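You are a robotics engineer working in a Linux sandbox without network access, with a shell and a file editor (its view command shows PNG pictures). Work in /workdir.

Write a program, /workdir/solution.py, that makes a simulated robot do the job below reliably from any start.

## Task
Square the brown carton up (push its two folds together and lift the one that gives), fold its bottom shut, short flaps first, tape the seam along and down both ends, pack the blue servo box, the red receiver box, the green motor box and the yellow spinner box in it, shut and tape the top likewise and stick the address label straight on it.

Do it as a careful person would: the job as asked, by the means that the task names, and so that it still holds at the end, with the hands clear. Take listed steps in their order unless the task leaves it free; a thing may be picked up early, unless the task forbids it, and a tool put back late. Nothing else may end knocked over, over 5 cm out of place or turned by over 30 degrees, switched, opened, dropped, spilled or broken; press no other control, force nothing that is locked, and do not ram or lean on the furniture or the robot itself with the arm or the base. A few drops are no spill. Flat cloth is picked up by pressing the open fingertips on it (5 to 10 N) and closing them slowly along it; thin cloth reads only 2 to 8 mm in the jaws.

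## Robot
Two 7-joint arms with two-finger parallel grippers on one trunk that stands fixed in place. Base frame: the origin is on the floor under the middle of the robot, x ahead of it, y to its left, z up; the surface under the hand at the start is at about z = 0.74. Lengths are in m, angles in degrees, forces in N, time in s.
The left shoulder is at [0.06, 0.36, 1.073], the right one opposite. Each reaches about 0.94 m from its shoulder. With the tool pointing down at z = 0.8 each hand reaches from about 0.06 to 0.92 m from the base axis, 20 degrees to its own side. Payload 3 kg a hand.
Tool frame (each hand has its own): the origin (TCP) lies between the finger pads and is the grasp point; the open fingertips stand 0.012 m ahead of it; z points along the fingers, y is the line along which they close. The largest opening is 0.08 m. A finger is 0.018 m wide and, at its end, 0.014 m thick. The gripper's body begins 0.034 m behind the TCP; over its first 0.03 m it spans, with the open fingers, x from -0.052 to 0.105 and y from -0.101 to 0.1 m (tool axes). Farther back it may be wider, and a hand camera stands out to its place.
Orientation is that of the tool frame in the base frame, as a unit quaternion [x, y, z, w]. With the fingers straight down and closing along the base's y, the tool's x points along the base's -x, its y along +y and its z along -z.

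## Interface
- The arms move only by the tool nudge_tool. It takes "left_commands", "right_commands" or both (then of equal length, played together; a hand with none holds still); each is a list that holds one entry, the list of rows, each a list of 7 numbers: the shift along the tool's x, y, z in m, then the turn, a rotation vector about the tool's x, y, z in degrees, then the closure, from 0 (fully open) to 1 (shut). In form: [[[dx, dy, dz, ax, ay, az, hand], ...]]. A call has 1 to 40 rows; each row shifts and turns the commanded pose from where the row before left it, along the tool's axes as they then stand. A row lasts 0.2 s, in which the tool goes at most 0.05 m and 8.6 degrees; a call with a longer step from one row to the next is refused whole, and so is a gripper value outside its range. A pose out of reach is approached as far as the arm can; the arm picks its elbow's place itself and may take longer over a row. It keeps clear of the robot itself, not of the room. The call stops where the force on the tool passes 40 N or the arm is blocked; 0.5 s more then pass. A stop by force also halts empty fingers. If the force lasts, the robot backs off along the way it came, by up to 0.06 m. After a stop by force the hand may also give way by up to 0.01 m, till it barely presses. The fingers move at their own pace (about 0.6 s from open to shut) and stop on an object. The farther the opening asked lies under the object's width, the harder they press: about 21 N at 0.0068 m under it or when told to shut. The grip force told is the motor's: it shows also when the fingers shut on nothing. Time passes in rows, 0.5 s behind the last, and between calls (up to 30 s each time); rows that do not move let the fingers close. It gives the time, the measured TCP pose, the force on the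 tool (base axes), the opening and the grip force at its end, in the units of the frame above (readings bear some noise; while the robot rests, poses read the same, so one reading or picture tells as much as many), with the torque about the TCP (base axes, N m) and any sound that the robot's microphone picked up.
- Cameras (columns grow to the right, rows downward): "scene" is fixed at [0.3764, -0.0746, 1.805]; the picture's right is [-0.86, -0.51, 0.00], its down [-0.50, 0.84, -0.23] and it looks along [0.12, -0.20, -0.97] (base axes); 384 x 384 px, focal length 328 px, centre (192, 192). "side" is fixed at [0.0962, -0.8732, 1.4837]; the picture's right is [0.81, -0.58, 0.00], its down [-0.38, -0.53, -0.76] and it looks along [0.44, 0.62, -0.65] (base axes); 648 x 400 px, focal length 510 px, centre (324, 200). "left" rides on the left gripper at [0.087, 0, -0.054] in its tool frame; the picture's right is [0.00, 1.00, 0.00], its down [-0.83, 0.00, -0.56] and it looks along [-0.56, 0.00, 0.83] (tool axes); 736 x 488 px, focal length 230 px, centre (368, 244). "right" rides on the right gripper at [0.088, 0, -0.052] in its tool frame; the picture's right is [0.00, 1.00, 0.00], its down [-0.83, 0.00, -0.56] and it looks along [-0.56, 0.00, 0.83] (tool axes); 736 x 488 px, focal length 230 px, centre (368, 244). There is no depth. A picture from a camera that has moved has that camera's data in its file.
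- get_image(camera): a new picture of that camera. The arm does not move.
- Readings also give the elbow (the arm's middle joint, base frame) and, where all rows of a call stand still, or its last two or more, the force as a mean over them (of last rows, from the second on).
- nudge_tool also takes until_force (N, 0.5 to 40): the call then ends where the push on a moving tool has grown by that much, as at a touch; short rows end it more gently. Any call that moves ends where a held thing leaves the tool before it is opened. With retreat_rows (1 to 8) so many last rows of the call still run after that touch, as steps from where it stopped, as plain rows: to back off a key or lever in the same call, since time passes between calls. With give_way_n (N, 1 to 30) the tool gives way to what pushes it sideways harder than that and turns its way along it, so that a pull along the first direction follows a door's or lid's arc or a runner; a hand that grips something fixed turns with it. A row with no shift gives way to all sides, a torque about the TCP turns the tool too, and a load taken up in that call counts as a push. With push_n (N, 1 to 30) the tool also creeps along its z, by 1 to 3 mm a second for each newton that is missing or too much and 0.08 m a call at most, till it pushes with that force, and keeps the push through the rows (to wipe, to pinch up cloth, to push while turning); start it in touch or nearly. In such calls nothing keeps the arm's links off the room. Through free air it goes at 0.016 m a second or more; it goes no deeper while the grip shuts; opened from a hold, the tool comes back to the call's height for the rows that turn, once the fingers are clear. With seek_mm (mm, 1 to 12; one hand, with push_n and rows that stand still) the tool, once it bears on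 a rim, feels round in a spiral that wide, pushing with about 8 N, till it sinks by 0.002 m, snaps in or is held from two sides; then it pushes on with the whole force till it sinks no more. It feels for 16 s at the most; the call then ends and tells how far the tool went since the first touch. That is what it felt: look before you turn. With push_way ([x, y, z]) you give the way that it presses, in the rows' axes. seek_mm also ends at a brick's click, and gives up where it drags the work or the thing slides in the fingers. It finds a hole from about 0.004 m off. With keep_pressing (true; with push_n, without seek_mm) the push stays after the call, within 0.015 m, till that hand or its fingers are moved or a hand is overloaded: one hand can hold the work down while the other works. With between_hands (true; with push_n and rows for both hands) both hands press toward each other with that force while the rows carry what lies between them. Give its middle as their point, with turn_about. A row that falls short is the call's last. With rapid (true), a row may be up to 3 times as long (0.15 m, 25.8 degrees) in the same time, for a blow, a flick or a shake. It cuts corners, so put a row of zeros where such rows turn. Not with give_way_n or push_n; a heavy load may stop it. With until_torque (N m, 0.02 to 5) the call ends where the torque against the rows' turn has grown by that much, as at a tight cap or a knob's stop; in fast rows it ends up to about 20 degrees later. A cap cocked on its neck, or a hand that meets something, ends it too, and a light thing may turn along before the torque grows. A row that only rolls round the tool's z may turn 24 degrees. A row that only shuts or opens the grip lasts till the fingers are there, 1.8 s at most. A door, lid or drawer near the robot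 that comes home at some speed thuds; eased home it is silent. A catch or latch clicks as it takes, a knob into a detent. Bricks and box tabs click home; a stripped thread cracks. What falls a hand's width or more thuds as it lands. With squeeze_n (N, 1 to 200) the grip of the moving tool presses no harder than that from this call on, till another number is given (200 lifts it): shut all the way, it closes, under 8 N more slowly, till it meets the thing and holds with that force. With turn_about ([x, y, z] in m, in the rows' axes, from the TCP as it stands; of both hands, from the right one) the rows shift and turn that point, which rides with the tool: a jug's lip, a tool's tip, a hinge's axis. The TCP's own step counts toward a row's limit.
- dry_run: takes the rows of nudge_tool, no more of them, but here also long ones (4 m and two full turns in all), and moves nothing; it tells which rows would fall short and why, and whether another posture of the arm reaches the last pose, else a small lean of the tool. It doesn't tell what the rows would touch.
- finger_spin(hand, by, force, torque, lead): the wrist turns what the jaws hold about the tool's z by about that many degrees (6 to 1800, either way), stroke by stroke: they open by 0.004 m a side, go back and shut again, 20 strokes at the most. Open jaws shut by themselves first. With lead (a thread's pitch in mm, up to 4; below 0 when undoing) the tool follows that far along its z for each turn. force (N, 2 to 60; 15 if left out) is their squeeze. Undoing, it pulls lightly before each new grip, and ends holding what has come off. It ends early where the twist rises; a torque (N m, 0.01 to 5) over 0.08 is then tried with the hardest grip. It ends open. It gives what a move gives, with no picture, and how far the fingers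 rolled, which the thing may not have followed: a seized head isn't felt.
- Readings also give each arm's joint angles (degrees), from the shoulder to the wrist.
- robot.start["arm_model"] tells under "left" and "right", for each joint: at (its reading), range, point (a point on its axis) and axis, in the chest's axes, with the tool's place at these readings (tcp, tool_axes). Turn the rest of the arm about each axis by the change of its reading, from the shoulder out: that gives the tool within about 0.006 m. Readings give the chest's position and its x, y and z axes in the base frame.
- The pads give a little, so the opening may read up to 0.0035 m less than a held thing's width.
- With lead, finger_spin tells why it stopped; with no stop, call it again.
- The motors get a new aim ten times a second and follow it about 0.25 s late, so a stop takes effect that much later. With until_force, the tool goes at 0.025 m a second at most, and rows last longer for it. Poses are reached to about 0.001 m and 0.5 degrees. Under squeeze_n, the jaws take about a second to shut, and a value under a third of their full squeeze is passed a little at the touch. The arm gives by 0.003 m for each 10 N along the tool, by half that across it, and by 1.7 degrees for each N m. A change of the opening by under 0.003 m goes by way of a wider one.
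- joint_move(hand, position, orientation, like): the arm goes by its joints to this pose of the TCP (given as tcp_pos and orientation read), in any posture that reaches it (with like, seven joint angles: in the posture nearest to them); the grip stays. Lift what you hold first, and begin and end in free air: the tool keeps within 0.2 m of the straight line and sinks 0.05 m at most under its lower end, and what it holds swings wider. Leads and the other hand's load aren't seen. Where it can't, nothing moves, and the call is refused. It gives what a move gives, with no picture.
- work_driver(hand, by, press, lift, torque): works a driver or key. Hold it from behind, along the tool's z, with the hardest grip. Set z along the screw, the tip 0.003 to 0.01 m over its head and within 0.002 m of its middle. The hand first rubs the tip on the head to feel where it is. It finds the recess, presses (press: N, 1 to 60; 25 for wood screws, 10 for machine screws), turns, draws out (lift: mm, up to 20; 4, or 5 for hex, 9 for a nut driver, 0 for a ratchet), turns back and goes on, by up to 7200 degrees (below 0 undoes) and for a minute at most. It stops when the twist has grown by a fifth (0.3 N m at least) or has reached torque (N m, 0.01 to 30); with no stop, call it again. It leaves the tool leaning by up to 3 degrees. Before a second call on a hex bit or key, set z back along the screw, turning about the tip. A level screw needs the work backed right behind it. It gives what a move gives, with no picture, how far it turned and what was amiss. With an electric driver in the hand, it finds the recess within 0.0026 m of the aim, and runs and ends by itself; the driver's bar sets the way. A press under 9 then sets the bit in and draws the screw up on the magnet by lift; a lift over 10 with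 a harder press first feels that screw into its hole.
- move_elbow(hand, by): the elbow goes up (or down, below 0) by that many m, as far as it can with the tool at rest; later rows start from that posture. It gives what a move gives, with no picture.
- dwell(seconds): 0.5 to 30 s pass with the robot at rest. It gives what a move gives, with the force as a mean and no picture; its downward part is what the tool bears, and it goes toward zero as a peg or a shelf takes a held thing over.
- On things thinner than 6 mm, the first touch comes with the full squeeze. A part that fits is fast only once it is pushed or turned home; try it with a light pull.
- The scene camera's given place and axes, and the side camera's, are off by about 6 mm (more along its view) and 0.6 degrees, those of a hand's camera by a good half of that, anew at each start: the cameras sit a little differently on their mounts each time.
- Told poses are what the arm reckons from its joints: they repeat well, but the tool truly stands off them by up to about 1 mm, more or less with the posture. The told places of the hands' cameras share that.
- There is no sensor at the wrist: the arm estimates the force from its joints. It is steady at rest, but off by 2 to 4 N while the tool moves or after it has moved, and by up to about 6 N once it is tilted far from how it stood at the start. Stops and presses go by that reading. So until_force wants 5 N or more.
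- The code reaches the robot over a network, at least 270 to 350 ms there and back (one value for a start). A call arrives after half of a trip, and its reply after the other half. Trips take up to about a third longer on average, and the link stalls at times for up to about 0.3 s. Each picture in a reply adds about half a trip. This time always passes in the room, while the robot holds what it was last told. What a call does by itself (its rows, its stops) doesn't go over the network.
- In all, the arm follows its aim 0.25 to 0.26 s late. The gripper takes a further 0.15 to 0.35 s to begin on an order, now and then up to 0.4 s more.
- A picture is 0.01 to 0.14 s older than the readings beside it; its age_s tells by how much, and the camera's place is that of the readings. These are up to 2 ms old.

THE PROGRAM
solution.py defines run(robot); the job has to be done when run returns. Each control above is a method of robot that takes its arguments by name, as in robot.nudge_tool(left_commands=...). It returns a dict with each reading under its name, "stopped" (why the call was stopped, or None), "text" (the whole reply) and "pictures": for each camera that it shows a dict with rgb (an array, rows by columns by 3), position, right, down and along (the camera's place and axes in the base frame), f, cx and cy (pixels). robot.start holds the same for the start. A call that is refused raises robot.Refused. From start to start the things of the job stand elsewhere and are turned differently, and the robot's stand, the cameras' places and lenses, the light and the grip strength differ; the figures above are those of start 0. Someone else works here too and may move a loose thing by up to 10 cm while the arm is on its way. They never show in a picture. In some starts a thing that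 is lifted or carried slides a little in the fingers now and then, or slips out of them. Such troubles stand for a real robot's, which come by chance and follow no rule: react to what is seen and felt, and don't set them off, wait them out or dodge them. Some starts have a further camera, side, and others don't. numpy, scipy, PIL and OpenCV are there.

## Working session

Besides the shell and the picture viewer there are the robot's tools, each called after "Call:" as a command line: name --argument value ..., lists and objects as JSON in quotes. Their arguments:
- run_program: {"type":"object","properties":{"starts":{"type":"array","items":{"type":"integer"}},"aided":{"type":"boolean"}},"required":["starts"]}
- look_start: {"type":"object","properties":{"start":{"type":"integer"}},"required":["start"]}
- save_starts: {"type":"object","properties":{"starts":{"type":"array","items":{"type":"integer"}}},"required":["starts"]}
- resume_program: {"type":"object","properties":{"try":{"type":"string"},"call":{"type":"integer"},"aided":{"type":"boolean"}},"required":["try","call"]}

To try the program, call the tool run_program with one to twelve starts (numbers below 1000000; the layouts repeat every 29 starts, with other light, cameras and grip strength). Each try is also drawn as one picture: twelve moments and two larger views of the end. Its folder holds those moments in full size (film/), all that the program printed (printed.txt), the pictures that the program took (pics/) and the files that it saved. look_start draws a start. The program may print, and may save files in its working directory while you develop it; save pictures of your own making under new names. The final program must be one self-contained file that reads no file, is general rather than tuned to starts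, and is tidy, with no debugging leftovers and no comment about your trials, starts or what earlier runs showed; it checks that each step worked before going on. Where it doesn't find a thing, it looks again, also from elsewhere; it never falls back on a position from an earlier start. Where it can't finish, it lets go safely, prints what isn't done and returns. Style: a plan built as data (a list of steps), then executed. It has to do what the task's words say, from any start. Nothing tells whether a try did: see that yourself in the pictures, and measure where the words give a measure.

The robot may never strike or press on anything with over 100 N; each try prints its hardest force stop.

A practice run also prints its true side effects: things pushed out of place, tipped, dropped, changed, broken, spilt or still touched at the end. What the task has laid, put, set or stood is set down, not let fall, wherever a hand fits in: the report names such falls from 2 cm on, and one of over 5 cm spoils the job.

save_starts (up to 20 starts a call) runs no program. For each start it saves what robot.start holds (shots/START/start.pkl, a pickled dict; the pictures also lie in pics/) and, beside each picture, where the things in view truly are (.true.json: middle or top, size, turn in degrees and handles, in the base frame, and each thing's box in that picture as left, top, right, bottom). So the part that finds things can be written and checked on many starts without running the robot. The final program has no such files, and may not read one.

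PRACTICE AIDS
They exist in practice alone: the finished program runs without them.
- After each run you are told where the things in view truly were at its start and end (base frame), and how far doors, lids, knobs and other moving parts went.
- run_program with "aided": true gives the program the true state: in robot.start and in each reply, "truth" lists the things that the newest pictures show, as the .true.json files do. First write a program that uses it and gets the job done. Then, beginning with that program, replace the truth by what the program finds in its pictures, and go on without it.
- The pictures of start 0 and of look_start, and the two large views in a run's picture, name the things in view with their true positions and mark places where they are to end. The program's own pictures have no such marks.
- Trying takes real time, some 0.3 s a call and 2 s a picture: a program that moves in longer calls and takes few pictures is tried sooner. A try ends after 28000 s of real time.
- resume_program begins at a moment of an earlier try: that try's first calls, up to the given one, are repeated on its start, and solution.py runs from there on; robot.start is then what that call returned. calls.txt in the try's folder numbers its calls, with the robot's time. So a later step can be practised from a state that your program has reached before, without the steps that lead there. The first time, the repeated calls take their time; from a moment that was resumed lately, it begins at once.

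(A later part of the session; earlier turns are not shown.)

```bash
cd /workdir; grep -E "====|SEE|TROUBLE|STOCK|FIT card" runs/089_start113/log.txt | sed -n 1,200p | cut -c1-170 | sed -n '1,12p;28,75p'
```

```text
==== 0 find the things after call 0 cpu 1
   STOCK front 0.348 mat 0.076 leaflet 0.760 carton 526,-309,3 gun 712,-688,10 [0.    0.    0.769] feeder 646,-113,5 blue 592,7,304 h28 z740 red 538,-90,144 h24 z740 gree
==== 1 make room after call 12 cpu 10
==== 2 bring the flat carton into reach after call 25 cpu 20
   SEE 527,-309 y3.6 a3 sk0 q0.85 err 0.7,-0.6 y-0.4 true 2
   FIT card 514,-299 3.5 q0.83 d -12,9 -0.0
   SEE 462,-311 y5.1 a3 sk0 q0.77 err 0.3,-0.6 y0.1 true 2
==== 3 push its folds together and lift the one that gives after call 37 cpu 27
   FIT card 462,-311 4.9 q0.64 d -1,-0 -0.1
   SEE 464,-313 y4.7 a25 sk0 q0.69 err 1.6,-1.6 y-0.3 true 24
==== 4 square it up after call 50 cpu 27
   FIT card 463,-313 4.5 q0.55 d -1,-0 -0.3
   FIT card 531,-310 4.7 q0.65 d -4,-1 0.9
   SEE 527,-308 y7.4 a84,85,82,84 sk1 q0.59 err -1.8,0.2 y1.4 true 90,90,90,90
==== 10 have the tape gun back in its place after call 173 cpu 36
==== 11 turn the carton over after call 173 cpu 36
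   FIT card 529,-306 7.7 q0.67 d 2,1 0.3
   SEE 494,-304 y9.4 a1,-1,1,-0 sk-2 q0.74 err -1.1,-0.5 y-0.6 true 0,-0,1,1
==== 12 spread the top's long flaps after call 189 cpu 37
   FIT card 494,-305 9.8 q0.67 d 0,-0 0.4
   SEE 494,-300 y9.4 a0,-0,-73,-71 sk-4 q0.71 err 0.3,1.6 y-0.6 true 0,-0,-68,-72
==== 13 spread the top's short flaps after call 198 cpu 37
   FIT card 493,-301 9.2 q0.69 d -1,-1 -0.3
   SEE 490,-293 y9.7 a-43,-12,-68,-75 sk-3 q0.75 err -1.0,-1.3 y-0.3 true -42,-10,-68,-71
==== 14 pack the blue servo box after call 214 cpu 38
   FIT card 490,-292 9.7 q0.59 d -0,1 0.1
==== 15 pack the red receiver box after call 230 cpu 38
   FIT card 492,-293 10.4 q0.70 d 2,-1 0.7
==== 16 pack the green motor box after call 246 cpu 39
   FIT card 489,-294 10.5 q0.64 d -3,-0 0.1
==== 17 pack the yellow spinner box after call 262 cpu 39
   FIT card 490,-294 10.5 q0.58 d 0,0 0.0
==== 18 fold the top's short flaps after call 279 cpu 40
   SEE 489,-295 y10.5 a-43,-12,-68,-75 sk-3 q0.75 err -1.2,-2.5 y0.5 true -42,-10,-68,-72
   FIT card 490,-292 10.3 q0.55 d 0,3 -0.2
   TROUBLE OutOfReach('right hand out of reach, approached as far as the arm can: row 2 (row 2: joint 2, 4 at its end (1 is at the shoulder); short by 0.02 m and
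==== 99 find the things again after call 288 cpu 40
   SEE 490,-294 y10.4 a-43,-10,-68,-75 sk-4 q0.72 err 0.2,-1.9 y0.4 true -42,-10,-68,-71
   STOCK front 0.348 mat 0.076 leaflet 0.760 carton 490,-294,10 gun 713,-688,10 [0.    0.    0.769] feeder 646,-113,5 blue* 485,-261,-260 h28 z747 red* 498,-326,102 h24 z
==== 18 fold the top's short flaps after call 312 cpu 41
   SEE 490,-294 y10.4 a-43,-10,-68,-75 sk-4 q0.71 err 0.2,-1.9 y0.4 true -42,-10,-68,-71
   FIT card 489,-291 10.3 q0.54 d -1,3 -0.1
   TROUBLE OutOfReach('right hand out of reach, approached as far as the arm can: row 2 (row 2: joint 2, 4 at its end (1 is at the shoulder); short by 0.02 m and
==== 99 find the things again after call 321 cpu 41
   SEE 488,-289 y10.7 a-43,-10,-68,-74 sk-4 q0.74 err 0.1,-1.8 y-0.3 true -42,-10,-68,-71
   STOCK front 0.348 mat 0.076 leaflet 0.760 carton 488,-289,11 gun 712,-688,10 [0.    0.    0.769] feeder 646,-113,5 blue* 485,-261,-260 h28 z747 red* 498,-326,102 h24 z
==== 18 fold the top's short flaps after call 345 cpu 43
   SEE 488,-289 y10.7 a-43,-10,-68,-74 sk-4 q0.73 err 0.1,-2.0 y-0.3 true -42,-10,-68,-71
   FIT card 486,-286 10.6 q0.54 d -1,3 -0.1
   TROUBLE OutOfReach('right hand out of reach, approached as far as the arm can: row 2 (row 2: joint 2, 4 at its end (1 is at the shoulder); short by 0.021 m an
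==== 99 find the things again after call 354 cpu 43
   SEE 487,-288 y10.9 a-43,-10,-69,-74 sk-4 q0.73 err 0.2,-1.5 y-0.1 true -42,-10,-68,-71
   STOCK front 0.348 mat 0.076 leaflet 0.760 carton 487,-288,11 gun 713,-688,10 [0.    0.    0.769] feeder 646,-113,5 blue* 485,-261,-260 h28 z747 red* 498,-326,102 h24 z
==== 18 fold the top's short flaps after call 378 cpu 44
   SEE 487,-287 y11.0 a-42,-10,-69,-74 sk-4 q0.73 err -0.0,-1.4 y-0.0 true -42,-10,-68,-71
   FIT card 486,-285 10.8 q0.51 d -1,3 -0.2
   TROUBLE OutOfReach('right hand out of reach, approached as far as the arm can: row 1 (row 1: joint 2, 4 at its end (1 is at the shoulder); short by 0.009 m an
==== 99 find the things again after call 387 cpu 45
   SEE 486,-287 y11.2 a-42,-10,-68,-74 sk-4 q0.73 err 0.1,-2.3 y0.2 true -42,-10,-68,-72
   STOCK front 0.348 mat 0.076 leaflet 0.760 carton 486,-287,11 gun 712,-688,10 [0.    0.    0.769] feeder 646,-113,5 blue* 485,-261,-260 h28 z747 red* 498,-326,102 h24 z
```

```bash
cd /workdir; cat src/p4_bench.py
```

```text
# ---------------------------------------------------------------- the things

class Carton:
    """Where the carton is and how it stands: lying (middle None) with its wall's angle, or upright with its flaps'."""

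    def __init__(self, site, middle, angles, skew=0.0):
        self.site, self.middle, self.angles, self.skew = vec(*site), middle, vec(*angles), skew

    def top(self):
        """The height of the shut flaps."""
        return self.middle + HEIGHT + CARD

    def shape(self, *angles):
        return tube_shape(angles[0]) if self.middle is None else upright_shape(self.middle, *angles)

    def pieces(self):
        return [at(self.site, piece) for piece in self.shape(*self.angles, self.skew)]

    def solids(self):
        if self.middle is None:
            corners = np.vstack(self.shape(*self.angles))
            return [Solid(at(self.site, block(corners.min(axis=0), corners.max(axis=0))))]
        return [Solid(piece) for piece in self.pieces()]

    def fitted(self, pictures, values, leeway, **options):
        """The carton fitted to the pictures from these values on, and the share of its outline that agrees."""
        spread = SITE_SPREAD + (leeway,) * len(self.angles) + (2,)
        values, support = fit(pictures, "card", standing(self.shape), values, spread, **options)
        return Carton(values[:3], self.middle, values[3:-1], values[-1]), support

    def values(self):
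        return vec(*self.site, *self.angles, self.skew)

    def refit(self, pictures):
        """The carton as the pictures show it near its site, with any angles."""
        choices = np.arange(2, 120, 8) if self.middle is None else np.arange(-110, 91, 10)
        model, values = standing(self.shape), self.fitted(pictures, self.values(), 5)[0].values()
        for index in range(3, len(values) - 1):
            trials = [np.where(np.arange(len(values)) == index, angle, values) for angle in (values[index], *choices)]
            values = max(trials, key=lambda trial: overlap(pictures, "card", model(trial)) - 2 * abs(trial - values).sum())
        return self.fitted(pictures, values, 10)

    def seek(self, pictures, reach=0.14):
        """The same, if it may have been moved."""
        found, (x, y, yaw) = self.refit(pictures), self.site
        others = [(2,), (30,), (60,), (88,)] if self.middle is None else [found[0].angles]
        for angles in [self.angles] + others:
            if found[1] < 0.55:
                region = x - reach, x + reach, y - reach, y + reach
                site = search(pictures, "card", self.shape(*angles), yaw + np.arange(-84, 85, 6), region)[0]
                found = max(found, Carton(site, self.middle, angles).refit(pictures), key=lambda entry: entry[1])
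        return found


Grasp = namedtuple("Grasp", "shortfall hand quarter tilt askew")


class Box:
    """A box, with its size as it stands and the height that it stands on."""

    def __init__(self, site, size, base=TABLE):
        self.site, self.size, self.base = vec(*site), size, base

    def corners(self):
        return at(self.site, box_shape(self.size, self.base)[0])

    def solids(self):
        return [Solid(self.corners())]

    def pose(self, grasp, askew=0):
        R = turn(Z, self.site[2] + 90 * grasp.quarter + askew) @ DOWN @ turn(Y, grasp.tilt)
        return vec(*self.site[:2], self.base + self.size[2] - 0.001), R

    def width(self, grasp):
        return self.size[1 - grasp.quarter % 2]

    def opening(self, grasp):
        return min(self.width(grasp) + 0.022, 0.08)


class Gun:
    """The tape gun. Unless it lies on its proper side, its side plate makes the fingers take it farther out."""

    def __init__(self, site, lie=GUN_LIES[0]):
        self.site, self.lie = vec(*site), lie
        self.quarter = round(lie[0] / 90)
        self.out = 0.016 if self.quarter else 0.0

    def middle(self):
        return beside(self.site, -0.14, 0.05)

    def pieces(self):
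        return [at(self.site, piece) for piece in gun_shape(*self.lie)]

    def blocks(self):
        parts = [block((-x, -y, -0.029), (x, y, 0.029)) + GUN_ROLL for x, y in ((0.055, 0.03), (0.03, 0.055))]
        parts += [block((-0.07, -0.013, -0.029), (0.013, 0.03, 0.029)), block(*GUN_HANDLE)]
        return [at(self.site, lying(part, *self.lie)) for part in parts]

    def solids(self):
        return [Solid(corners) for corners in self.blocks()]

    def grasp(self, backward=0, out=0.0, tilt=0):
        """The hand's pose on the handle, so far out toward its end. Its camera is over that end at 0 and over the roll at 180."""
        axes = turn(Y, self.lie[1]) @ turn(X, wrap(self.lie[0], 90))
        point = lying(GUN_GRASP - X * (self.out + out), *self.lie) + axes[:, 2] * GRASP_OFFSET
        return placed(self.site, [(point, axes @ turn(Z, backward) @ DOWN @ turn(Y, tilt))])[0]

    def drawn(self, pivot, x, y, yaw):
        """The gun, turned about a point and shifted."""
        return Gun(beside((pivot[0] + x, pivot[1] + y, yaw), *self.site[:2] - pivot[:2], self.site[2]), self.lie)

    def load(self, *hold):
        """Points all over the gun, in the frame of the tool that grasps it."""
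        p, R = self.grasp(*hold)
        return (thinned(filled(self.blocks()), 0.02) - p) @ R


class Feeder:
    def __init__(self, site):
        self.site = vec(*site)

    def solids(self):
        label = block((-LABEL[0] / 2, -0.046, LABEL_Z - 0.006), (LABEL[0] / 2, 0.046, LABEL_Z + 0.002))
        return [Solid(at(self.site, corners)) for corners in (block(*FEEDER), label)]


# ---------------------------------------------------------------- where to work

ELBOW_ROOM = 0.012
PACKING_TILTS, ANY_TILTS = (22, 12, 30), (10, 0, 22, -12, 34, 46)


def filled(pieces):
    """Points all over the pieces."""
    return np.vstack([a + (b - a) * np.linspace(0, 1, 2 + int(np.linalg.norm(b - a) / 0.025))[:, None]
                      for piece in pieces for a, b in itertools.combinations(piece, 2)])


def thinned(points, pitch=0.012):
    return points[np.unique(np.round(points / pitch), axis=0, return_index=True)[1]]


def lack(needed, had):
    return np.maximum(needed - had, 0)


class Stage:
    """The room that the hands and the carton need at one place of work, in the carton's frame."""

    def __init__(self, wish, footing, pieces, pairs=(), left=(), right=()):
        self.wish, self.footing = vec(*wish), footing
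        self.poses = {"left": [*left, *(pair[0] for pair in pairs)], "right": [*right, *(pair[1] for pair in pairs)]}
        points = np.vstack([filled(pieces)] + [hand_points(pose) for hand in HANDS for pose in self.poses[hand]])
        self.points = thinned(points[(points[:, 2] < TABLE + 0.11) | (points[:, 0] > 0.16)])

    def costs(self, bench, sites):
        """How unfit each of these sites, all of one yaw, is for the work."""
        shifts, yaw = (sites * (1, 1, 0))[:, None], (0, 0, sites[0, 2])
        points = at(yaw, self.points) + shifts
        room = clearance(points, bench.fixtures())
        cost = 3 * lack(0.02, room) + 12 * lack(0.006, room) + 4 * lack(bench.front + self.footing, sites[:, 0])
        for hand in HANDS:
            p, R = map(np.array, zip(*placed(yaw, self.poses[hand])))
            cost += 8 * lack(strain(hand, p + shifts, R).max(axis=1), 0)
        for box in bench.boxes.values():
            cost += 0.012 * (clearance(points, box.solids()) < ELBOW_ROOM)
        return cost + np.linalg.norm((sites - self.wish) * (0.5, 1, 0.002), axis=1)

    def cost(self, bench, site):
        return self.costs(bench, vec(*site)[None])[0]

    def best_site(self, bench, extra=lambda sites: 0):
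        grids = [self.wish + plane(ramp(-0.09, 0.09, 0.01), ramp(-0.09, 0.06, 0.01), yaw).reshape(-1, 3) for yaw in (-10, -5, 0, 5, 10)]
        return np.vstack(grids)[np.argmin(np.concatenate([self.costs(bench, sites) + extra(sites) for sites in grids]))]


def tape_poses(top):
    return [taping(LENGTH + 0.022, top - 0.055, 112), taping(LENGTH, top, 110), taping(-LENGTH - 0.01, top, 20),
            taping(-LENGTH - 0.01, top - 0.055, 20), taping(-LENGTH - 0.05, top - 0.055, 55)]


def stages():
    """The places where the carton is opened, where its bottom is shut, where it is packed, and labelled."""
    high, low = ON_FLAPS + HEIGHT + CARD, ON_BOTTOM + HEIGHT + CARD
    return {
        "lying": Stage((0.53, -0.3, 0), 0.09, tube_shape(2) + tube_shape(90) + tube_shape(135),
                       [(backstop(angle, -0.012), in_fold(angle, -0.012)) for angle in (2, 24, 60, 90)]
                       + [clamp(TABLE + 0.108, LENGTH + out, 35, 0) for out in (0, 0.03)]),
        "bottom up": Stage((0.565, -0.31, 0), 0.115, [np.vstack([ring(0.135, z) for z in (TABLE, high)])],
                           [clamp(ON_FLAPS, LENGTH + 0.03, 15, 90), placed((0, 0, 90), on_short_flaps(-25)),
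                            on_long_flaps(ON_FLAPS, -25), clamp(ON_FLAPS - 0.015, WIDTH + 0.02, 35, -90),
                            clamp(ON_FLAPS - 0.015, WIDTH, 35, -90)],
                           [over_seam(high, 0), beside_seam(high, 0)], tape_poses(high)),
        "top up": Stage((0.545, -0.315, 0), 0.105, upright_shape(ON_BOTTOM, -60, -25, -125, -125),
                        [clamp(ON_BOTTOM + 0.015, WIDTH + out, 28, 90) for out in (0, 0.03)]
                        + [in_long_flaps(-125), on_long_flaps(ON_BOTTOM, -78)],
                        [on_rim(0), over_seam(low, 0), beside_seam(low, 0)], tape_poses(low) + [on_short_flap(X, -30)]),
        "label": Stage((0.56, -0.31, 0), 0.08, upright_shape(ON_BOTTOM, 90, 90, 90, 90), [],
                       [on_label(0.015, 0), on_label(0.1, 0)], [laying(angle) for angle in (51, 13)]),
    }


class Bench:
    """What is known of the table and the things on it."""

    def __init__(self, front, mat, leaflet):
        self.front, self.mat, self.leaflet = front, mat, leaflet
        self.feeder = self.gun = None
        self.boxes, self.misses = {}, []

    def area(self):
        return self.front, self.front + 0.52, self.mat - 0.85, self.mat - 0.015

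    def fixtures(self, gun=True):
        leaflet = Solid(block((0, -0.8, 0), (0.1, -0.2, 0.3)) @ turn(Y, 30).T + vec(self.leaflet, 0, TABLE))
        kit = Solid(block((0, self.mat - 1.2, TABLE), (1.2, self.mat - 0.88, TABLE + 0.075)))
        return [leaflet, kit] + self.feeder.solids() + (self.gun.solids() if gun else [])

    def solids(self, but=None):
        """Everything on the table except the carton and the named thing."""
        return self.fixtures(but != "gun") + [box.solids()[0] for name, box in self.boxes.items() if name != but]

    def shortfall(self, hand, pose, opening, solids):
        """What a hand lacks in room and reach to come to a pose on a box, and a lesser cost for comfort."""
        cloths = Solid(block((0, self.mat + 0.025, TABLE), (1.2, 0.6, TABLE + 0.085)))
        way = pose, backed(pose, 0.03), backed(pose, 0.075), moved(backed(pose, 0.075), Z * 0.05)
        points, twist = np.vstack([hand_points(station, opening) for station in way]), wrist_turn(hand, pose)
        room, from_cloths = min(clearance(points, solids), points[:, 2].min() - TABLE), clearance(points, [cloths])
        missed = sum(other == hand and agree(tried, pose, 0.012, 23) for other, tried in self.misses)
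        return (lack(0.005, room) + lack(strain(hand, *pose), 0.012) + 0.001 * lack(twist, 138) + 0.1 * lack(-0.01, from_cloths)
                + 0.02 * missed,
                0.1 * lack(0.015, min(room, from_cloths)) + 3e-6 * twist)

    def best_grasp(self, box, solids, tilts=ANY_TILTS, hands=HANDS):
        """The grasp with most room and easiest reach."""
        ranked = []
        for choice in itertools.product(hands, range(4), tilts, (0, -12, 12)):
            grasp = Grasp(0, *choice)
            shortfall, cost = self.shortfall(grasp.hand, box.pose(grasp, grasp.askew), box.opening(grasp), solids)
            cost += 2e-5 * (abs(grasp.tilt - tilts[0]) + 4 * abs(grasp.askew)) + 0.02 * box.width(grasp) + 5e-4 * (grasp.hand == "left")
            ranked.append((shortfall + cost, grasp._replace(shortfall=shortfall)))
        return min(ranked)[1]

    def packing_grasp(self, box, solids):
        return self.best_grasp(box, solids, PACKING_TILTS, ["right"])

    def slide(self, start, goal):
        """The sites through which the flat carton is best drawn from one site to another. It turns only while it slides."""
        points, fixtures = thinned(filled(tube_shape(2))), self.fixtures()
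        first, last = beside(start, 0, -0.075), beside(goal, 0, -0.075)
        ways = [np.vstack([np.linspace(first, first + (last - first) * shares + vec(*detour, 0), 7),
                           np.linspace(first + (last - first) * shares + vec(*detour, 0), last, 7)[1:]])
                for shares in ((0.5, 0.5, 0.5), (0.7, 0.7, 0.1), (0.1, 0.1, 0.9), (1, 0, 0.5), (0, 1, 0.5))
                for detour in ((0, 0), (-0.025, 0), (0, 0.02), (0, -0.02))]

        def cost(way):
            room = clearance(np.array([at(beside(site, 0, 0.075), points) for site in way]), fixtures)
            length = np.linalg.norm(np.diff(way[:, :2], axis=0), axis=1).sum()
            return np.sum(lack(0.015, room)) + 0.05 * length + 0.2 * lack(0.003 * abs(goal[2] - start[2]), length)

        return [beside(site, 0, 0.075) for site in min(ways, key=cost)]

    def spot_for(self, name, grasp, busy, carton):
        """The box put down anew, out of the busy points, where it can be taken from beside the carton's solids."""
        box, solids = self.boxes[name], self.solids(name)
        on_gun = hand_points(self.gun.grasp(), 0.075)
        busy = np.vstack([busy, on_gun[on_gun[:, 2] < TABLE + 0.075]])
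        grid = plane(ramp(self.front + 0.045, 0.84, 0.015), ramp(self.mat - 0.78, self.mat - 0.04, 0.015), TABLE + 0.02).reshape(-1, 3)
        room = np.minimum(clearance(grid[:, None], solids), cKDTree(busy[:, :2]).query(grid[:, :2])[0])
        costs = (6 * lack(0.06, room) + 0.3 * np.linalg.norm(grid[:, :2] - box.site[:2], axis=1)
                 + 6 * lack(strain(grasp.hand, grid, DOWN), 0.03))
        ranked = []
        for index, heading in itertools.product(np.argsort(costs)[:90], (0, 90, 180, -90)):
            there = Box((*grid[index, :2], heading - 90 * grasp.quarter), box.size)
            shortfall = (self.shortfall(grasp.hand, there.pose(grasp), box.opening(grasp), solids)[0]
                         + lack(0.014, clearance(busy, there.solids())) + lack(0.012, clearance(filled([there.corners()]), solids)))
            ranked.append((costs[index] + 30 * shortfall + 1e-4 * abs(wrap(there.site[2] - box.site[2])), there))
        ranked = sorted(ranked, key=lambda entry: entry[0])[:30]
        return min(ranked, key=lambda entry: entry[0] + 20 * self.packing_grasp(entry[1], solids + carton).shortfall)[1]

    def gun_hold(self, gun, carton, holds=((0,), (180,))):
        """Of these ways to grasp the gun, the one that lacks least, after what it lacks."""
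        solids = self.solids("gun") + carton + gun.solids()[:-1]
        ranked = [(round(self.shortfall("right", gun.grasp(*hold), GUN_OPENING, solids)[0], 3), hold) for hold in holds]
        return min(ranked, key=lambda entry: entry[0])

    def gun_drag(self, hold, carton):
        """The gun all along the way on which a hand with this hold draws it into the open."""
        pivot, solids = self.gun.grasp(*hold)[0], self.solids("gun") + carton
        ways = [[self.gun.drawn(pivot, x * k, y * k, yaw * k ** 2) for k in np.arange(1, 7) / 6]
                for x in ramp(-0.1, 0.1, 0.05) for y in ramp(0.12, -0.24, 0.06) for yaw in ramp(-60, 60, 30)]
        load = self.gun.load(*hold)

        def cost(way):
            poses = [gun.grasp(*hold) for gun in way]
            room = clearance(np.array([np.vstack([load @ R.T + p, hand_points((p, R))]) for p, R in poses]), solids)
            return (lack(0.01, room).sum() + lack(self.front + 0.06, way[-1].middle()[0]) + 0.01 * gap(way[-1].site, self.gun.site)
                    + 3 * self.gun_hold(way[-1], carton)[0] + 3 * self.gun_hold(way[-1], carton, [hold])[0])

        return min(ways, key=cost)

    def gun_way(self, first, last, load, carton):
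        """The right hand's way with the gun, no higher than the table and the things on it demand."""
        solids = self.solids("gun") + carton + [Solid(block((0, -2, 0), (2, 2, TABLE)))]
        way, levels = [within_reach("right", pose) for pose in blend("right", first, last, 20)], TABLE + np.arange(0.03, 0.5, 0.01)

        def lowest(p, R):
            points = np.vstack([load @ R.T, hand_points((0, R), 0.02)]) + p * (1, 1, 0)
            return levels[clearance(points + levels[:, None, None] * Z, solids) < 0.03].max(initial=levels[0]) + 0.01

        heights = vec(first[0][2], *(lowest(*pose) for pose in way[1:-1]), last[0][2])
        apart = np.abs(np.subtract.outer(range(len(way)), range(len(way))))
        heights = np.max(heights - 0.03 * lack(apart, 1), axis=1)
        return [(vec(*p[:2], z), R) for (p, R), z in zip(way, heights)] + [last]
```

```bash
cd /workdir; sed -n 1,240p src/p1_base.py
```

```text
"""Square a flat carton up, tape its bottom, pack it, tape its top and label it.

The hands' cameras find each thing by fitting its outline. Every motion is laid out in the
frame of the thing that it works on; the places of work are chosen for reach and clearance.
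PLAN, at the end, lists the steps. Each step looks, acts and checks, and is tried again if
its check fails.
"""
import contextlib
import itertools
import math
from collections import namedtuple

import cv2
import numpy as np
from scipy.optimize import least_squares
from scipy.spatial import cKDTree
from scipy.spatial.transform import Rotation

X, Y, Z = np.eye(3)
HANDS = ("left", "right")
SHOULDER = {"left": np.array([0.06, 0.36, 1.073]), "right": np.array([0.06, -0.36, 1.073])}
TABLE = 0.74

# The carton: half length and width to the walls' middles, and heights over its middle.
LENGTH, WIDTH, HEIGHT, CARD, FLAP = 0.1067, 0.0767, 0.0505, 0.002, 0.075
SHORT_HINGE = 0.047
ON_FLAPS, ON_BOTTOM = TABLE + HEIGHT + FLAP + 0.0005, TABLE + HEIGHT + 0.0015
FLOOR = TABLE + 0.007
TUBE = HEIGHT + FLAP

BOXES = {
    "blue": (0.045, 0.060, 0.028),
    "red": (0.042, 0.065, 0.024),
    "green": (0.048, 0.055, 0.040),
    "yellow": (0.040, 0.055, 0.036),
}

# The label and its feeder, about the label's middle, x pointing into the feeder.
LABEL, LABEL_Z = (0.114, 0.076), TABLE + 0.075
FEEDER = ((-0.026, -0.059, TABLE), (0.082, 0.059, TABLE + 0.072))

# The tape gun about its roller, x pointing away from the handle and y toward the roll.
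GUN_ROLL, ROLL = np.array([-0.105, 0.06, 0]), 0.0535
GUN_HANDLE = ((-0.2935, 0.0233, -0.016), (-0.1655, 0.0432, 0.015))
GUN_GRASP, GRASP_OFFSET, GUN_OPENING = np.array([-0.187, 0.033, 0]), 0.008, 0.056
# How it lies, as (roll, pitch, height of the roller): on its proper side, on the other one, or on its back.
GUN_LIES = (0, 0, TABLE + 0.029), (-184, -3, TABLE + 0.027), (-90, -21.5, TABLE + 0.148)


class Trouble(Exception):
    """A motion or a check failed."""


class OutOfReach(Trouble):
    """An arm fell short of a pose."""


def require(condition, complaint):
    if not condition:
        raise Trouble(complaint)


# ---------------------------------------------------------------- geometry
# A pose is (position, rotation matrix). A site is (x, y, yaw in degrees) on the table.

def vec(*values):
    return np.array(values, float)


def unit(v):
    return np.asarray(v, float) / np.linalg.norm(v)


def sin(degrees):
    return math.sin(math.radians(degrees))


def cos(degrees):
    return math.cos(math.radians(degrees))


def wrap(degrees, period=360):
    return (degrees + period / 2) % period - period / 2


def spin(rotation_vector):
    return cv2.Rodrigues(np.array(rotation_vector, float))[0]


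def turn(axis, degrees):
    return spin(unit(axis) * math.radians(degrees))


def between(first, second):
    """The rotation vector from one orientation to another, in the first one's axes."""
    return Rotation.from_matrix(first.T @ second).as_rotvec()


def frame(z, x):
    z = unit(z)
    x = unit(x - z * np.dot(x, z))
    return np.column_stack([x, np.cross(z, x), z])


DOWN = frame(-Z, -X)


def lean(toward, degrees, camera_side):
    """Fingers down, but pointing so many degrees toward a level direction."""
    return turn(np.cross(toward, Z), degrees) @ frame(-Z, camera_side)


def at(site, points):
    """Points of a site's frame in the base frame."""
    return np.asarray(points) @ turn(Z, site[2]).T + vec(site[0], site[1], 0)


def placed(site, poses):
    return [(at(site, p), turn(Z, site[2]) @ R) for p, R in poses]


def beside(site, x, y, yaw=0.0):
    return vec(*at(site, (x, y, 0))[:2], site[2] + yaw)


def gap(site, other):
    return np.linalg.norm(np.subtract(site, other) * (1, 1, 0.002))


def agree(pose, other, distance, degrees):
    return math.dist(pose[0], other[0]) < distance and np.linalg.norm(between(pose[1], other[1])) < math.radians(degrees)


def moved(pose, shift):
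    return pose[0] + shift, pose[1]


def backed(pose, distance):
    return moved(pose, -distance * pose[1][:, 2])


def allow_for(slide, pose):
    """The pose that brings a held thing to the same place after it has slid in the fingers."""
    x, z, degrees = slide
    R = pose[1] @ turn(Y, -degrees)
    return pose[0] - R @ vec(x, 0, z), R


def ramp(start, end, pace):
    """Even steps from start to end, both included."""
    return np.linspace(start, end, max(1, math.ceil(abs(end - start) / pace)) + 1)


def swing_twist(hand, pose):
    """An orientation as a tilt and a turn about the vertical, on the side that the wrist can take."""
    p, R = pose
    axis = np.cross(-Z, R[:, 2])
    swing = axis * math.atan2(np.linalg.norm(axis), -R[2, 2]) / max(np.linalg.norm(axis), 1e-9)
    level = spin(-swing) @ R @ DOWN.T
    middle = wrist_middle(hand, pose)
    return swing, middle + wrap(math.degrees(math.atan2(level[1, 0], level[0, 0])) - middle)


def wrist_turn(hand, pose):
    return abs(swing_twist(hand, pose)[1] - wrist_middle(hand, pose))


def wrist_middle(hand, pose):
    x, y, _ = pose[0] - 0.21 * pose[1][:, 2] - SHOULDER[hand]
    return math.degrees(math.atan2(y, x)) + 45


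def blend(hand, first, last, count=10):
    (swing0, twist0), (swing1, twist1) = swing_twist(hand, first), swing_twist(hand, last)
    return [(first[0] + (last[0] - first[0]) * k,
             spin(swing0 + (swing1 - swing0) * k) @ turn(Z, twist0 + (twist1 - twist0) * k) @ DOWN)
            for k in np.linspace(0, 1, count + 1)]


def strain(hand, p, R):
    """By how much poses lie beyond the arm's easy reach, or too near its shoulder."""
    along = R[..., 2]
    wrist = p - 0.2104 * along - SHOULDER[hand]
    distance = np.linalg.norm(wrist, axis=-1)
    ahead = np.sum(wrist * along, axis=-1)
    stretch = np.hypot(ahead, np.sqrt(np.maximum(distance ** 2 - ahead ** 2, 0)) - 0.088)
    return np.maximum(stretch - 0.69, 0.28 - distance)


def within_reach(hand, pose, slack=0.0):
    """The pose, drawn toward the shoulder as far as the arm needs."""
    back = unit((SHOULDER[hand] - pose[0] + 0.21 * pose[1][:, 2]) * (1, 1, 0))
    while slack < strain(hand, *pose) > strain(hand, *moved(pose, back * 0.005)):
        pose = moved(pose, back * 0.005)
    return pose


# ---------------------------------------------------------------- clearance

def block(low, high):
    return np.array(list(itertools.product(*zip(low, high))), float)


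def lattice(low, high, pitch=0.022):
    return np.array(list(itertools.product(*(ramp(a, b, pitch) for a, b in zip(low, high)))))


def ring(radius, z, count=12):
    return np.array([(radius * cos(a), radius * sin(a), z) for a in np.arange(count) * 360 / count])


HAND_BODY = np.vstack([
    lattice((-0.017, -0.104, -0.1), (0.017, 0.104, -0.035), 0.035),
    lattice((-0.032, -0.06, -0.1), (0.032, 0.06, -0.035), 0.04),
    lattice((-0.055, -0.016, -0.083), (-0.032, 0.016, -0.047), 0.04),
    [(x, y, z) for x, z in ((0.098, -0.048), (0.113, -0.071), (0.09, -0.086), (0.07, -0.06)) for y in (-0.014, 0.014)],
    ring(0.045, -0.11), ring(0.07, -0.15), ring(0.055, -0.2), ring(0.055, -0.26),
])


def hand_points(pose, opening=0.0):
    fingers = [(x, side * (opening / 2 + out), z) for x in (-0.009, 0.009) for side in (-1, 1)
               for out, z in ((0, 0.012), (0.015, 0.012), (0.02, -0.012), (0.026, -0.034))]
    return np.vstack([HAND_BODY, fingers]) @ pose[1].T + pose[0]


class Solid:
    """A block that things keep clear of."""

    def __init__(self, corners):
        edges = corners[[4, 2, 1]] - corners[0]
        self.middle, self.half = corners.mean(axis=0), np.linalg.norm(edges, axis=1) / 2
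        self.axes = edges.T / (2 * self.half)

    def distance(self, points):
        over = np.abs((points - self.middle) @ self.axes) - self.half
        return np.linalg.norm(np.maximum(over, 0), axis=-1) + np.minimum(over.max(axis=-1), 0)


def clearance(points, solids):
```

```bash
cd /tmp/w; ./c 089 105 2 12 12 220; echo ------; Q=1 ./c 089 113 1 8 2 260; grep -n "^def upright_shape" -A22 /workdir/src/p2_vision.py
```

```text
[226] nudge turn_over:1754 t585 |L 548,-224,858 F-1,5,0 w0.0 |R 571,-407,859 F1,-6,-1 w0.0 ## C[548,-241,866 y-173 t90] Ft=0 
[227] nudge turn_over:1755 t588 |L 547,-226,962 F-2,6,-2 w0.0 |R 571,-406,963 F0,-4,-0 w0.0 ## C[547,-241,976 y-173 t89] 
[228] nudge turn_over:1756 t594 |L 545,-224,963 F-0,6,-2 w0.0 |R 544,-407,963 F-1,-4,-0 w0.0 ## C[550,-240,944 y0 t91] 
[229] nudge turn_over:1758 t598 |L 545,-223,823 F-0,8,-2 w0.0 |R 545,-408,823 F-1,-5,0 w0.0 ## C[549,-240,800 y0 t90] 
[230] nudge turn_over:1759 t600 |L 545,-218,813 F-1,-0,-2 w0.0 |R 546,-412,813 F-2,2,2 w0.0 ## C[549,-240,792 y0 t90] 
[231] nudge turn_over:1760 t603 |L 544,-164,1017 F2,0,-2 w0.0 |R 545,-466,1017 F-2,1,-0 w0.0
[232] nudge see_carton:1449 t611 |L 500,-204,1053 F-0,1,1 w79.8 |R 589,-426,1054 F-1,-1,0 w80.0
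   SEE 544,-318 y-1.5 a1,1,2,-1 sk-2 q0.77 err -1.5,-1.1 y-1.5 true 0,-0,1,0
   peak 8 
==== 12 spread the top's long flaps after call 234 cpu 54
[235] nudge spread_long_flaps:1768 t616 |L 545,-269,975 F0,1,-2 w0.0 |R 542,-367,975 F1,0,1 w0.0
   FIT card 543,-316 -1.9 q0.38 d -1,1 -0.4
   TROUBLE Trouble('the carton seems to have moved')
   peak 2 
==== 99 find the things again after call 237 cpu 54
[238] nudge let_go:2010 t619 |L 545,-269,975 F0,0,-0 w0.0 |R 542,-367,975 F0,0,1 w0.0
[239] nudge draw_off:2001 t621 |L 545,-269,975 F-1,-0,0 w12.0
[240] nudge draw_off:2003 t622 |L 545,-259,1012 F1,-1,-2 w12.0
[241] nudge draw_off:2001 t624 |R 542,-367,975 F1,1,0 w12.0
[242] nudge draw_off:2003 t626 |R 543,-377,1013 F-2,1,-2 w12.0
[243] nudge draw_off:2004 t631 |L 351,350,1098 F-1,-0,0 w12.0
[244] joint draw_off:2004 t632 |L 350,350,1100 F-4,-2,0 w12.0 |R 542,-377,1013 F0,1,1 w12.0
[245] nudge draw_off:2004 t638 |R 450,-619,1100 F1,1,-1 w12.0
[246] joint draw_off:2004 t639 |L 350,350,1100 F-0,-1,-0 w12.0 |R 450,-620,1100 F-0,1,-0 w12.0
[247] nudge see_carton:1449 t645 |L 500,-206,1053 F-1,0,2 w80.0 |R 588,-428,1053 F0,-0,0 w80.0

------
[280] nudge see_carton:1449 t721 |L 428,-181,1048 F-1,1,-2 w80.0 q10,21,50,107,-18,49,-1 |R 518,-404,1048 F1,0,-1 w80.0 q-37,-11,27,132,16,66,-130
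   SEE 489,-295 y10.5 a-43,-12,-68,-75 sk-3 q0.75 err -1.2,-2.5 y0.5 true -42,-10,-68,-72
[283] nudge bend_short_flaps:1780 t729 |L 474,-214,949 F-2,-0,-1 w0.0 q8,38,46,112,-26,12,-15 |R 451,-621,1100 F-2,-0,2 w80.0 q-66,-17,30,130,9,65,-41
   FIT card 490,-292 10.3 q0.55 d 0,3 -0.2
[285] nudge bend_short_flaps:1782 t731 |L 474,-213,867 F-1,-0,-1 w0.0 q15,45,37,110,-30,4,-14
[286] nudge bend_short_flaps:1783 t733 |L 475,-215,860 F-1,-0,14 w0.0 q16,46,35,110,-30,2,-14 ## C[480,-217,792 y10 t90] 
[287] nudge bend_short_flaps:1788 t739 |R 307,-334,913 F0,2,1 w0.0 q-56,-89,74,174,78,97,-150 ## blu[485,-260,758 y-81 t1] C[480,-217,792 y10 t89] gre[495,-333,792 y-169 t6] red[498,-327,760 y-74 t6] yel[484,-263,790 y11 t1] 
[288] nudge bend_short_flaps:1789 t740 |R 310,-334,893 F-0,1,-0 w0.0 q-58,-99,82,174,87,107,-152 <right hand out of reach, approached as far as the arm can: row 2 (row 2: joint 2, 4 at its end (1 is at the shoulder); short by 0.02 m and 0.0 degrees)>
   TROUBLE OutOfReach('right hand out of reach, approached as far as the arm can: row 2 (row 2: joint 2, 4 at its end (1 is at the shoulder); short by 0.02 m and
   peak 14 
==== 99 find the things again after call 288 cpu 40

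215:def upright_shape(middle, near, far, right, left, skew=0.0):
216-    """The standing carton with its four upper flaps at these angles, and its short walls askew."""
217-    shear = np.array([X, turn(Z, skew) @ Y, Z])
218-    pieces = [block((-LENGTH - CARD, -WIDTH - CARD, TABLE), (LENGTH + CARD, WIDTH + CARD, middle + HEIGHT)) @ shear]
219-    for inward, angle in ((X, near), (-X, far), (Y, right), (-Y, left)):
220-        half, rise_by, span, yaw = (LENGTH, SHORT_HINGE, WIDTH, skew) if inward[0] else (WIDTH, HEIGHT, LENGTH, 0)
221-        axes = np.array([Z * cos(angle) + inward * sin(angle), np.cross(Z, inward), Z * sin(angle) - inward * cos(angle)])
222-        flap = block((0, 0.003 - span, -0.0015), (FLAP, span - 0.003, 0.0015))
223-        pieces.append(flap @ axes @ turn(Z, -yaw) + Z * (middle + rise_by) - inward * half @ shear)
224-    return pieces
225-
226-
227-def lying(points, roll, pitch, z):
228-    """Points of the gun's own frame in that of its site."""
229-    return points @ (turn(Y, pitch) @ turn(X, roll)).T + Z * z
230-
231-
232-def gun_shape(*lie):
233-    roll = np.vstack([ring(ROLL, z, 20) for z in (-0.023, 0.023)]) + GUN_ROLL
234-    return [lying(piece, *lie) for piece in (roll, block(*GUN_HANDLE))]
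235-
236-
237-def feeder_shape():
```

```bash
cd /workdir; cat src/p3_poses.py; sed -n 240,314p src/p1_base.py
```

```text
# ---------------------------------------------------------------- the hands' poses at their work

def fingertip(point, push, R):
    """The pose at which the shut fingertips just touch, at the point, a face that they push."""
    across = np.abs(R.T @ push)
    return point - 0.012 * R[:, 2] - push * (0.008 * across[0] + 0.014 * across[1]), R


def on_flat(up):
    """Flat carton: the open right fingertips on its middle."""
    return vec(0, -0.075, TABLE + 0.02 + up), DOWN


def backstop(angle, inward, up=0.0):
    """Lying carton: the left fingertips just over the table, against the left fold. They lean back as the wall rises."""
    tilt, clear = np.interp(angle, (30, 60), (6, 28)), np.interp(angle, (20, 60), (0.0008, 0.004))
    R = lean(-Y, tilt, Y)
    return vec(0, 0.105 - inward, TABLE + clear + 0.019 * sin(tilt) + up) + R @ vec(0.0095, 0, -0.012), R


def in_fold(angle, inward, up=0.0):
    """Lying carton: the lower fingertip of the open right hand in the crease of the right fold."""
    R = lean(Y, 20, -X)
    return vec(0, inward - 0.105 - 0.15 * cos(angle), TABLE + 0.0042 + 0.15 * sin(angle) + up) - R @ vec(0, -0.04, 0.012), R


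def astride(angle, up):
    """Lying carton: that finger against the right wall, and the other one on the top, or so far over it."""
    depth = 0.08 * sin(20) - up
    return in_fold(angle, depth * min(cos(angle) / sin(angle), 0.36) - 0.004, 0.0038 - depth)


def clamp(z, half, dip, roll, x=0.0):
    """Both hands' fingertips toward each other along y. Roll 0: the cameras toward the robot; 90: up."""
    return [fingertip(vec(x, 0, z) - push * half, push, turn(np.cross(Z, push), dip) @ frame(push, turn(Y, roll) @ -X))
            for push in (-Y, Y)]


def on_flap(middle, inward, angle, radius, R, folding=True, gap=0.0):
    """Upright carton: shut fingers against an upper flap, which stands at 0 and is shut at 90 degrees."""
    half, rise = (LENGTH, SHORT_HINGE) if inward[0] else (WIDTH, HEIGHT)
    along = Z * cos(angle) + inward * sin(angle)
    face = (Z * sin(angle) - inward * cos(angle)) * (1 if folding else -1)
    hinge = Z * (middle + rise) - inward * half + face * (CARD + gap)
    p, _ = fingertip(hinge + along * radius, -face, R)
    edge = R.T @ (hinge + along * FLAP - p)
    if edge[2] < 0.012:
        flank = unit(R.T @ -face * (1, 1, 0) + 1e-9)
        p = p - R @ flank * max(0.0, 0.008 * abs(flank[0]) + 0.014 * abs(flank[1]) - edge @ flank)
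    return p, R


def on_short_flaps(angle, up=0.0):
    """Bottom up, the length across the robot: one finger of each open hand on a short flap."""
    poses = []
    for inward in (-X, X):
        R = lean(inward, 18, Y)
        along, face = Z * cos(angle) + inward * sin(angle), Z * sin(angle) - inward * cos(angle)
        point = Z * (ON_FLAPS + SHORT_HINGE + up) - inward * LENGTH + along * np.interp(angle, (0, 90), (0.06, 0.04))
        sideways = R[:, 1] * np.sign(R[:, 1] @ inward)
        poses.append((point + face * (CARD + 0.007 * abs(sideways @ face)) - 0.012 * R[:, 2] - 0.047 * sideways, R))
    return poses


def pinching(up):
    """Bottom up, the length across the robot: the right fingers astride the near long flap."""
    return vec(0, WIDTH, ON_FLAPS + TUBE - 0.0175 + up), DOWN


def on_long_flaps(middle, angle, gap=0.0):
    radius, tilt = np.interp(angle, (0, 60), (0.06, 0.045)), np.interp(angle, (-60, -40), (50, 30))
    return [on_flap(middle, inward, angle, radius, lean(inward, tilt, -inward), gap=gap) for inward in (-Y, Y)]


def in_long_flaps(angle, gap=0.0):
    radius, tilt = np.interp(angle, (-125, -60), (0.045, 0.06)), np.interp(angle, (-125, -60), (10, 25))
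    return [on_flap(ON_BOTTOM, inward, angle, radius, lean(inward, tilt, -inward), False, gap) for inward in (-Y, Y)]


def on_short_flap(inward, angle, folding=True, gap=0.0):
    """Top up: the right fingers against one short flap."""
    radius = np.interp(angle, (0, 90), (0.058, 0.04))
    return on_flap(ON_BOTTOM, inward, angle, radius, lean(Y, 8, -Y), folding, gap)


def on_rim(up):
    """Top up: the left fingers on the left wall, holding the carton down."""
    return fingertip(vec(0, WIDTH, ON_BOTTOM + HEIGHT + CARD + up), -Z, lean(-Y, 35, Y))


def over_seam(top, up):
    """The open left fingers, one on each long flap, near the robot's end."""
    return fingertip(vec(-0.058, 0, top + up), -Z, turn(Z, -40) @ turn(Y, -30) @ DOWN)


def beside_seam(top, up, out=0.0):
    return fingertip(vec(0, 0.058 + out, top + up), -Z, lean(-Y, 50, Y))


def taping(x, z, pitch):
    """The right hand with the gun's roller at (x, z) over the seam; the handle rises at the pitch."""
    axes = frame(-Y, vec(cos(pitch), 0, -sin(pitch)))
    return vec(x, 0, z) + axes @ (GUN_GRASP + Z * GRASP_OFFSET), axes @ DOWN


HANDOVER = vec(0.52, -0.07, 1.08)


def hanging_gun(backward, away=0.0):
    """The right hand on the handle of the gun, which hangs nose down; its camera is up at 0 and down at 180."""
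    return HANDOVER - Y * (GRASP_OFFSET + away), frame(Y, turn(Y, -backward) @ Z)


def on_hanging_gun(twist, up=0.0):
    """The left hand on the end of that handle."""
    return HANDOVER + Z * (0.096 + up), turn(Z, twist) @ DOWN


def at_ends(top):
    """The left camera on the carton's near end, the right one on its far end."""
    return [facing(x, y, top + 0.11, top - 0.04) for x, y in ((-0.22, 0.03), (0.22, -0.03))]


def at_held_label():
    return facing(-0.16, 0.24, LABEL_END[2] + 0.26, LABEL_END[2])


def standing_on(corners, R, box):
    """The hand's pose at which a held box, with these corners in the tool's frame, stands at a box's place."""
    turned = corners @ R.T
    return vec(*box.site[:2] - turned[:, :2].mean(axis=0), box.base - turned[:, 2].min()), R


def at_label(ahead=0.0, up=0.0):
    """The right hand with the label's free end between its fingers, one over and one under it."""
    R = frame(X - Z, -Y)
    return vec(0.014 - LABEL[0] / 2 + ahead, 0, LABEL_Z + up) - 0.012 * R[:, 2], R


LABEL_END = vec(-0.056, 0.035, ON_BOTTOM + HEIGHT + CARD)
HELD_LABEL = block((-LABEL[1] / 2, 0, 0), (LABEL[1] / 2, 0, LABEL[0]))[[0, 1, 4, 5]] @ turn(X, -10).T


def laying(angle, pitch=40):
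    """The right hand with the label's free end on the carton, the label rising at the angle."""
    return LABEL_END + 0.1136 * vec(cos(angle), 0, sin(angle)), frame(vec(-cos(pitch), 0, -sin(pitch)), Y)


def on_label(along, up):
    return fingertip(LABEL_END + vec(along, 0.015, up), -Z, turn(Z, -70) @ turn(Y, -45) @ DOWN)

def clearance(points, solids):
    """The least distance of a cloud of points, or of each in a stack of clouds, from the solids."""
    return np.min([solid.distance(points).min(axis=-1) for solid in solids], axis=0)


# ---------------------------------------------------------------- the arms

class Arms:
    """Moves the hands through poses given in the base frame."""

    def __init__(self, robot):
        self.robot, self.reading = robot, robot.start
        self.opening = {hand: robot.start[hand + "_width"] for hand in HANDS}
        self.aim = {hand: self.pose(hand) for hand in HANDS}

    def pose(self, hand):
        return vec(*self.reading[hand + "_tcp_pos"]), Rotation.from_quat(self.reading[hand + "_orientation"]).as_matrix()

    def force(self, hand):
        return vec(*self.reading[hand + "_contact_force"])

    def width(self, hand):
        return self.reading[hand + "_width"]

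    def wait(self, seconds):
        self.reading = self.robot.dwell(seconds=seconds)

    def move(self, left=None, right=None, pace=0.04, degrees=8.0, **options):
        """Go through the poses, both hands in step. Tells whether a touch ended the move."""
        ways = {hand: [self.aim[hand], *way] for hand, way in zip(HANDS, (left, right)) if way}
        rows = {hand: [] for hand in ways}
        for legs in zip(*(zip(way, way[1:]) for way in ways.values())):
            turns = [between(a[1], b[1]) for a, b in legs]
            count = math.ceil(max(1, *(np.linalg.norm(b[0] - a[0]) / pace - 1e-6 for a, b in legs),
                                  *(math.degrees(np.linalg.norm(t)) / degrees - 1e-6 for t in turns)))
            for hand, (a, b), t in zip(ways, legs, turns):
                rows[hand] += [(a[0] + (b[0] - a[0]) * k, a[1] @ spin(t * k)) for k in np.arange(1, count + 1) / count]
        total = len(next(iter(rows.values())))
        size = math.ceil(total / math.ceil(total / 40))
        return any(self.play({hand: rows[hand][i:i + size] for hand in rows}, options) for i in range(0, total, size))

    def play(self, rows, options):
        commands = {}
        for hand, poses in rows.items():
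            closure = float(np.clip(1 - self.opening[hand] / 0.08, 0, 1))
            commands[hand + "_commands"] = [[
                [*map(float, a[1].T @ (b[0] - a[0])), *map(float, np.degrees(between(a[1], b[1]))), closure]
                for a, b in zip([self.aim[hand], *poses], poses)]]
        self.reading = self.robot.nudge_tool(**commands, **options)
        stop = self.reading["stopped"] or next((s for s in self.reading["text"].split("\n") if "out of reach" in s), None)
        if stop is None:
            self.aim.update({hand: poses[-1] for hand, poses in rows.items()})
            return False
        self.aim.update({hand: self.pose(hand) for hand in (HANDS if self.reading["stopped"] else rows)})
        if self.reading["stopped"]:
            require("until_force" in options, stop)
        elif not all(agree(self.aim[hand], poses[-1], 0.01, 5) for hand, poses in rows.items()):
            raise OutOfReach(stop)
        return bool(self.reading["stopped"])

    def pair(self, site, pairs, **options):
        """Move both hands through (left, right) poses of a site's frame."""
        return self.move(*(placed(site, way) for way in zip(*pairs)), **options)

    def go(self, hand, *poses, **options):
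        return self.move(**{hand: poses}, **options)

    def shift(self, hand, *shifts, **options):
        return self.go(hand, *(moved(self.aim[hand], s) for s in shifts), **options)

    def grip(self, hand, opening):
        self.opening[hand] = opening
        self.go(hand, self.aim[hand])
        return self.width(hand)
```

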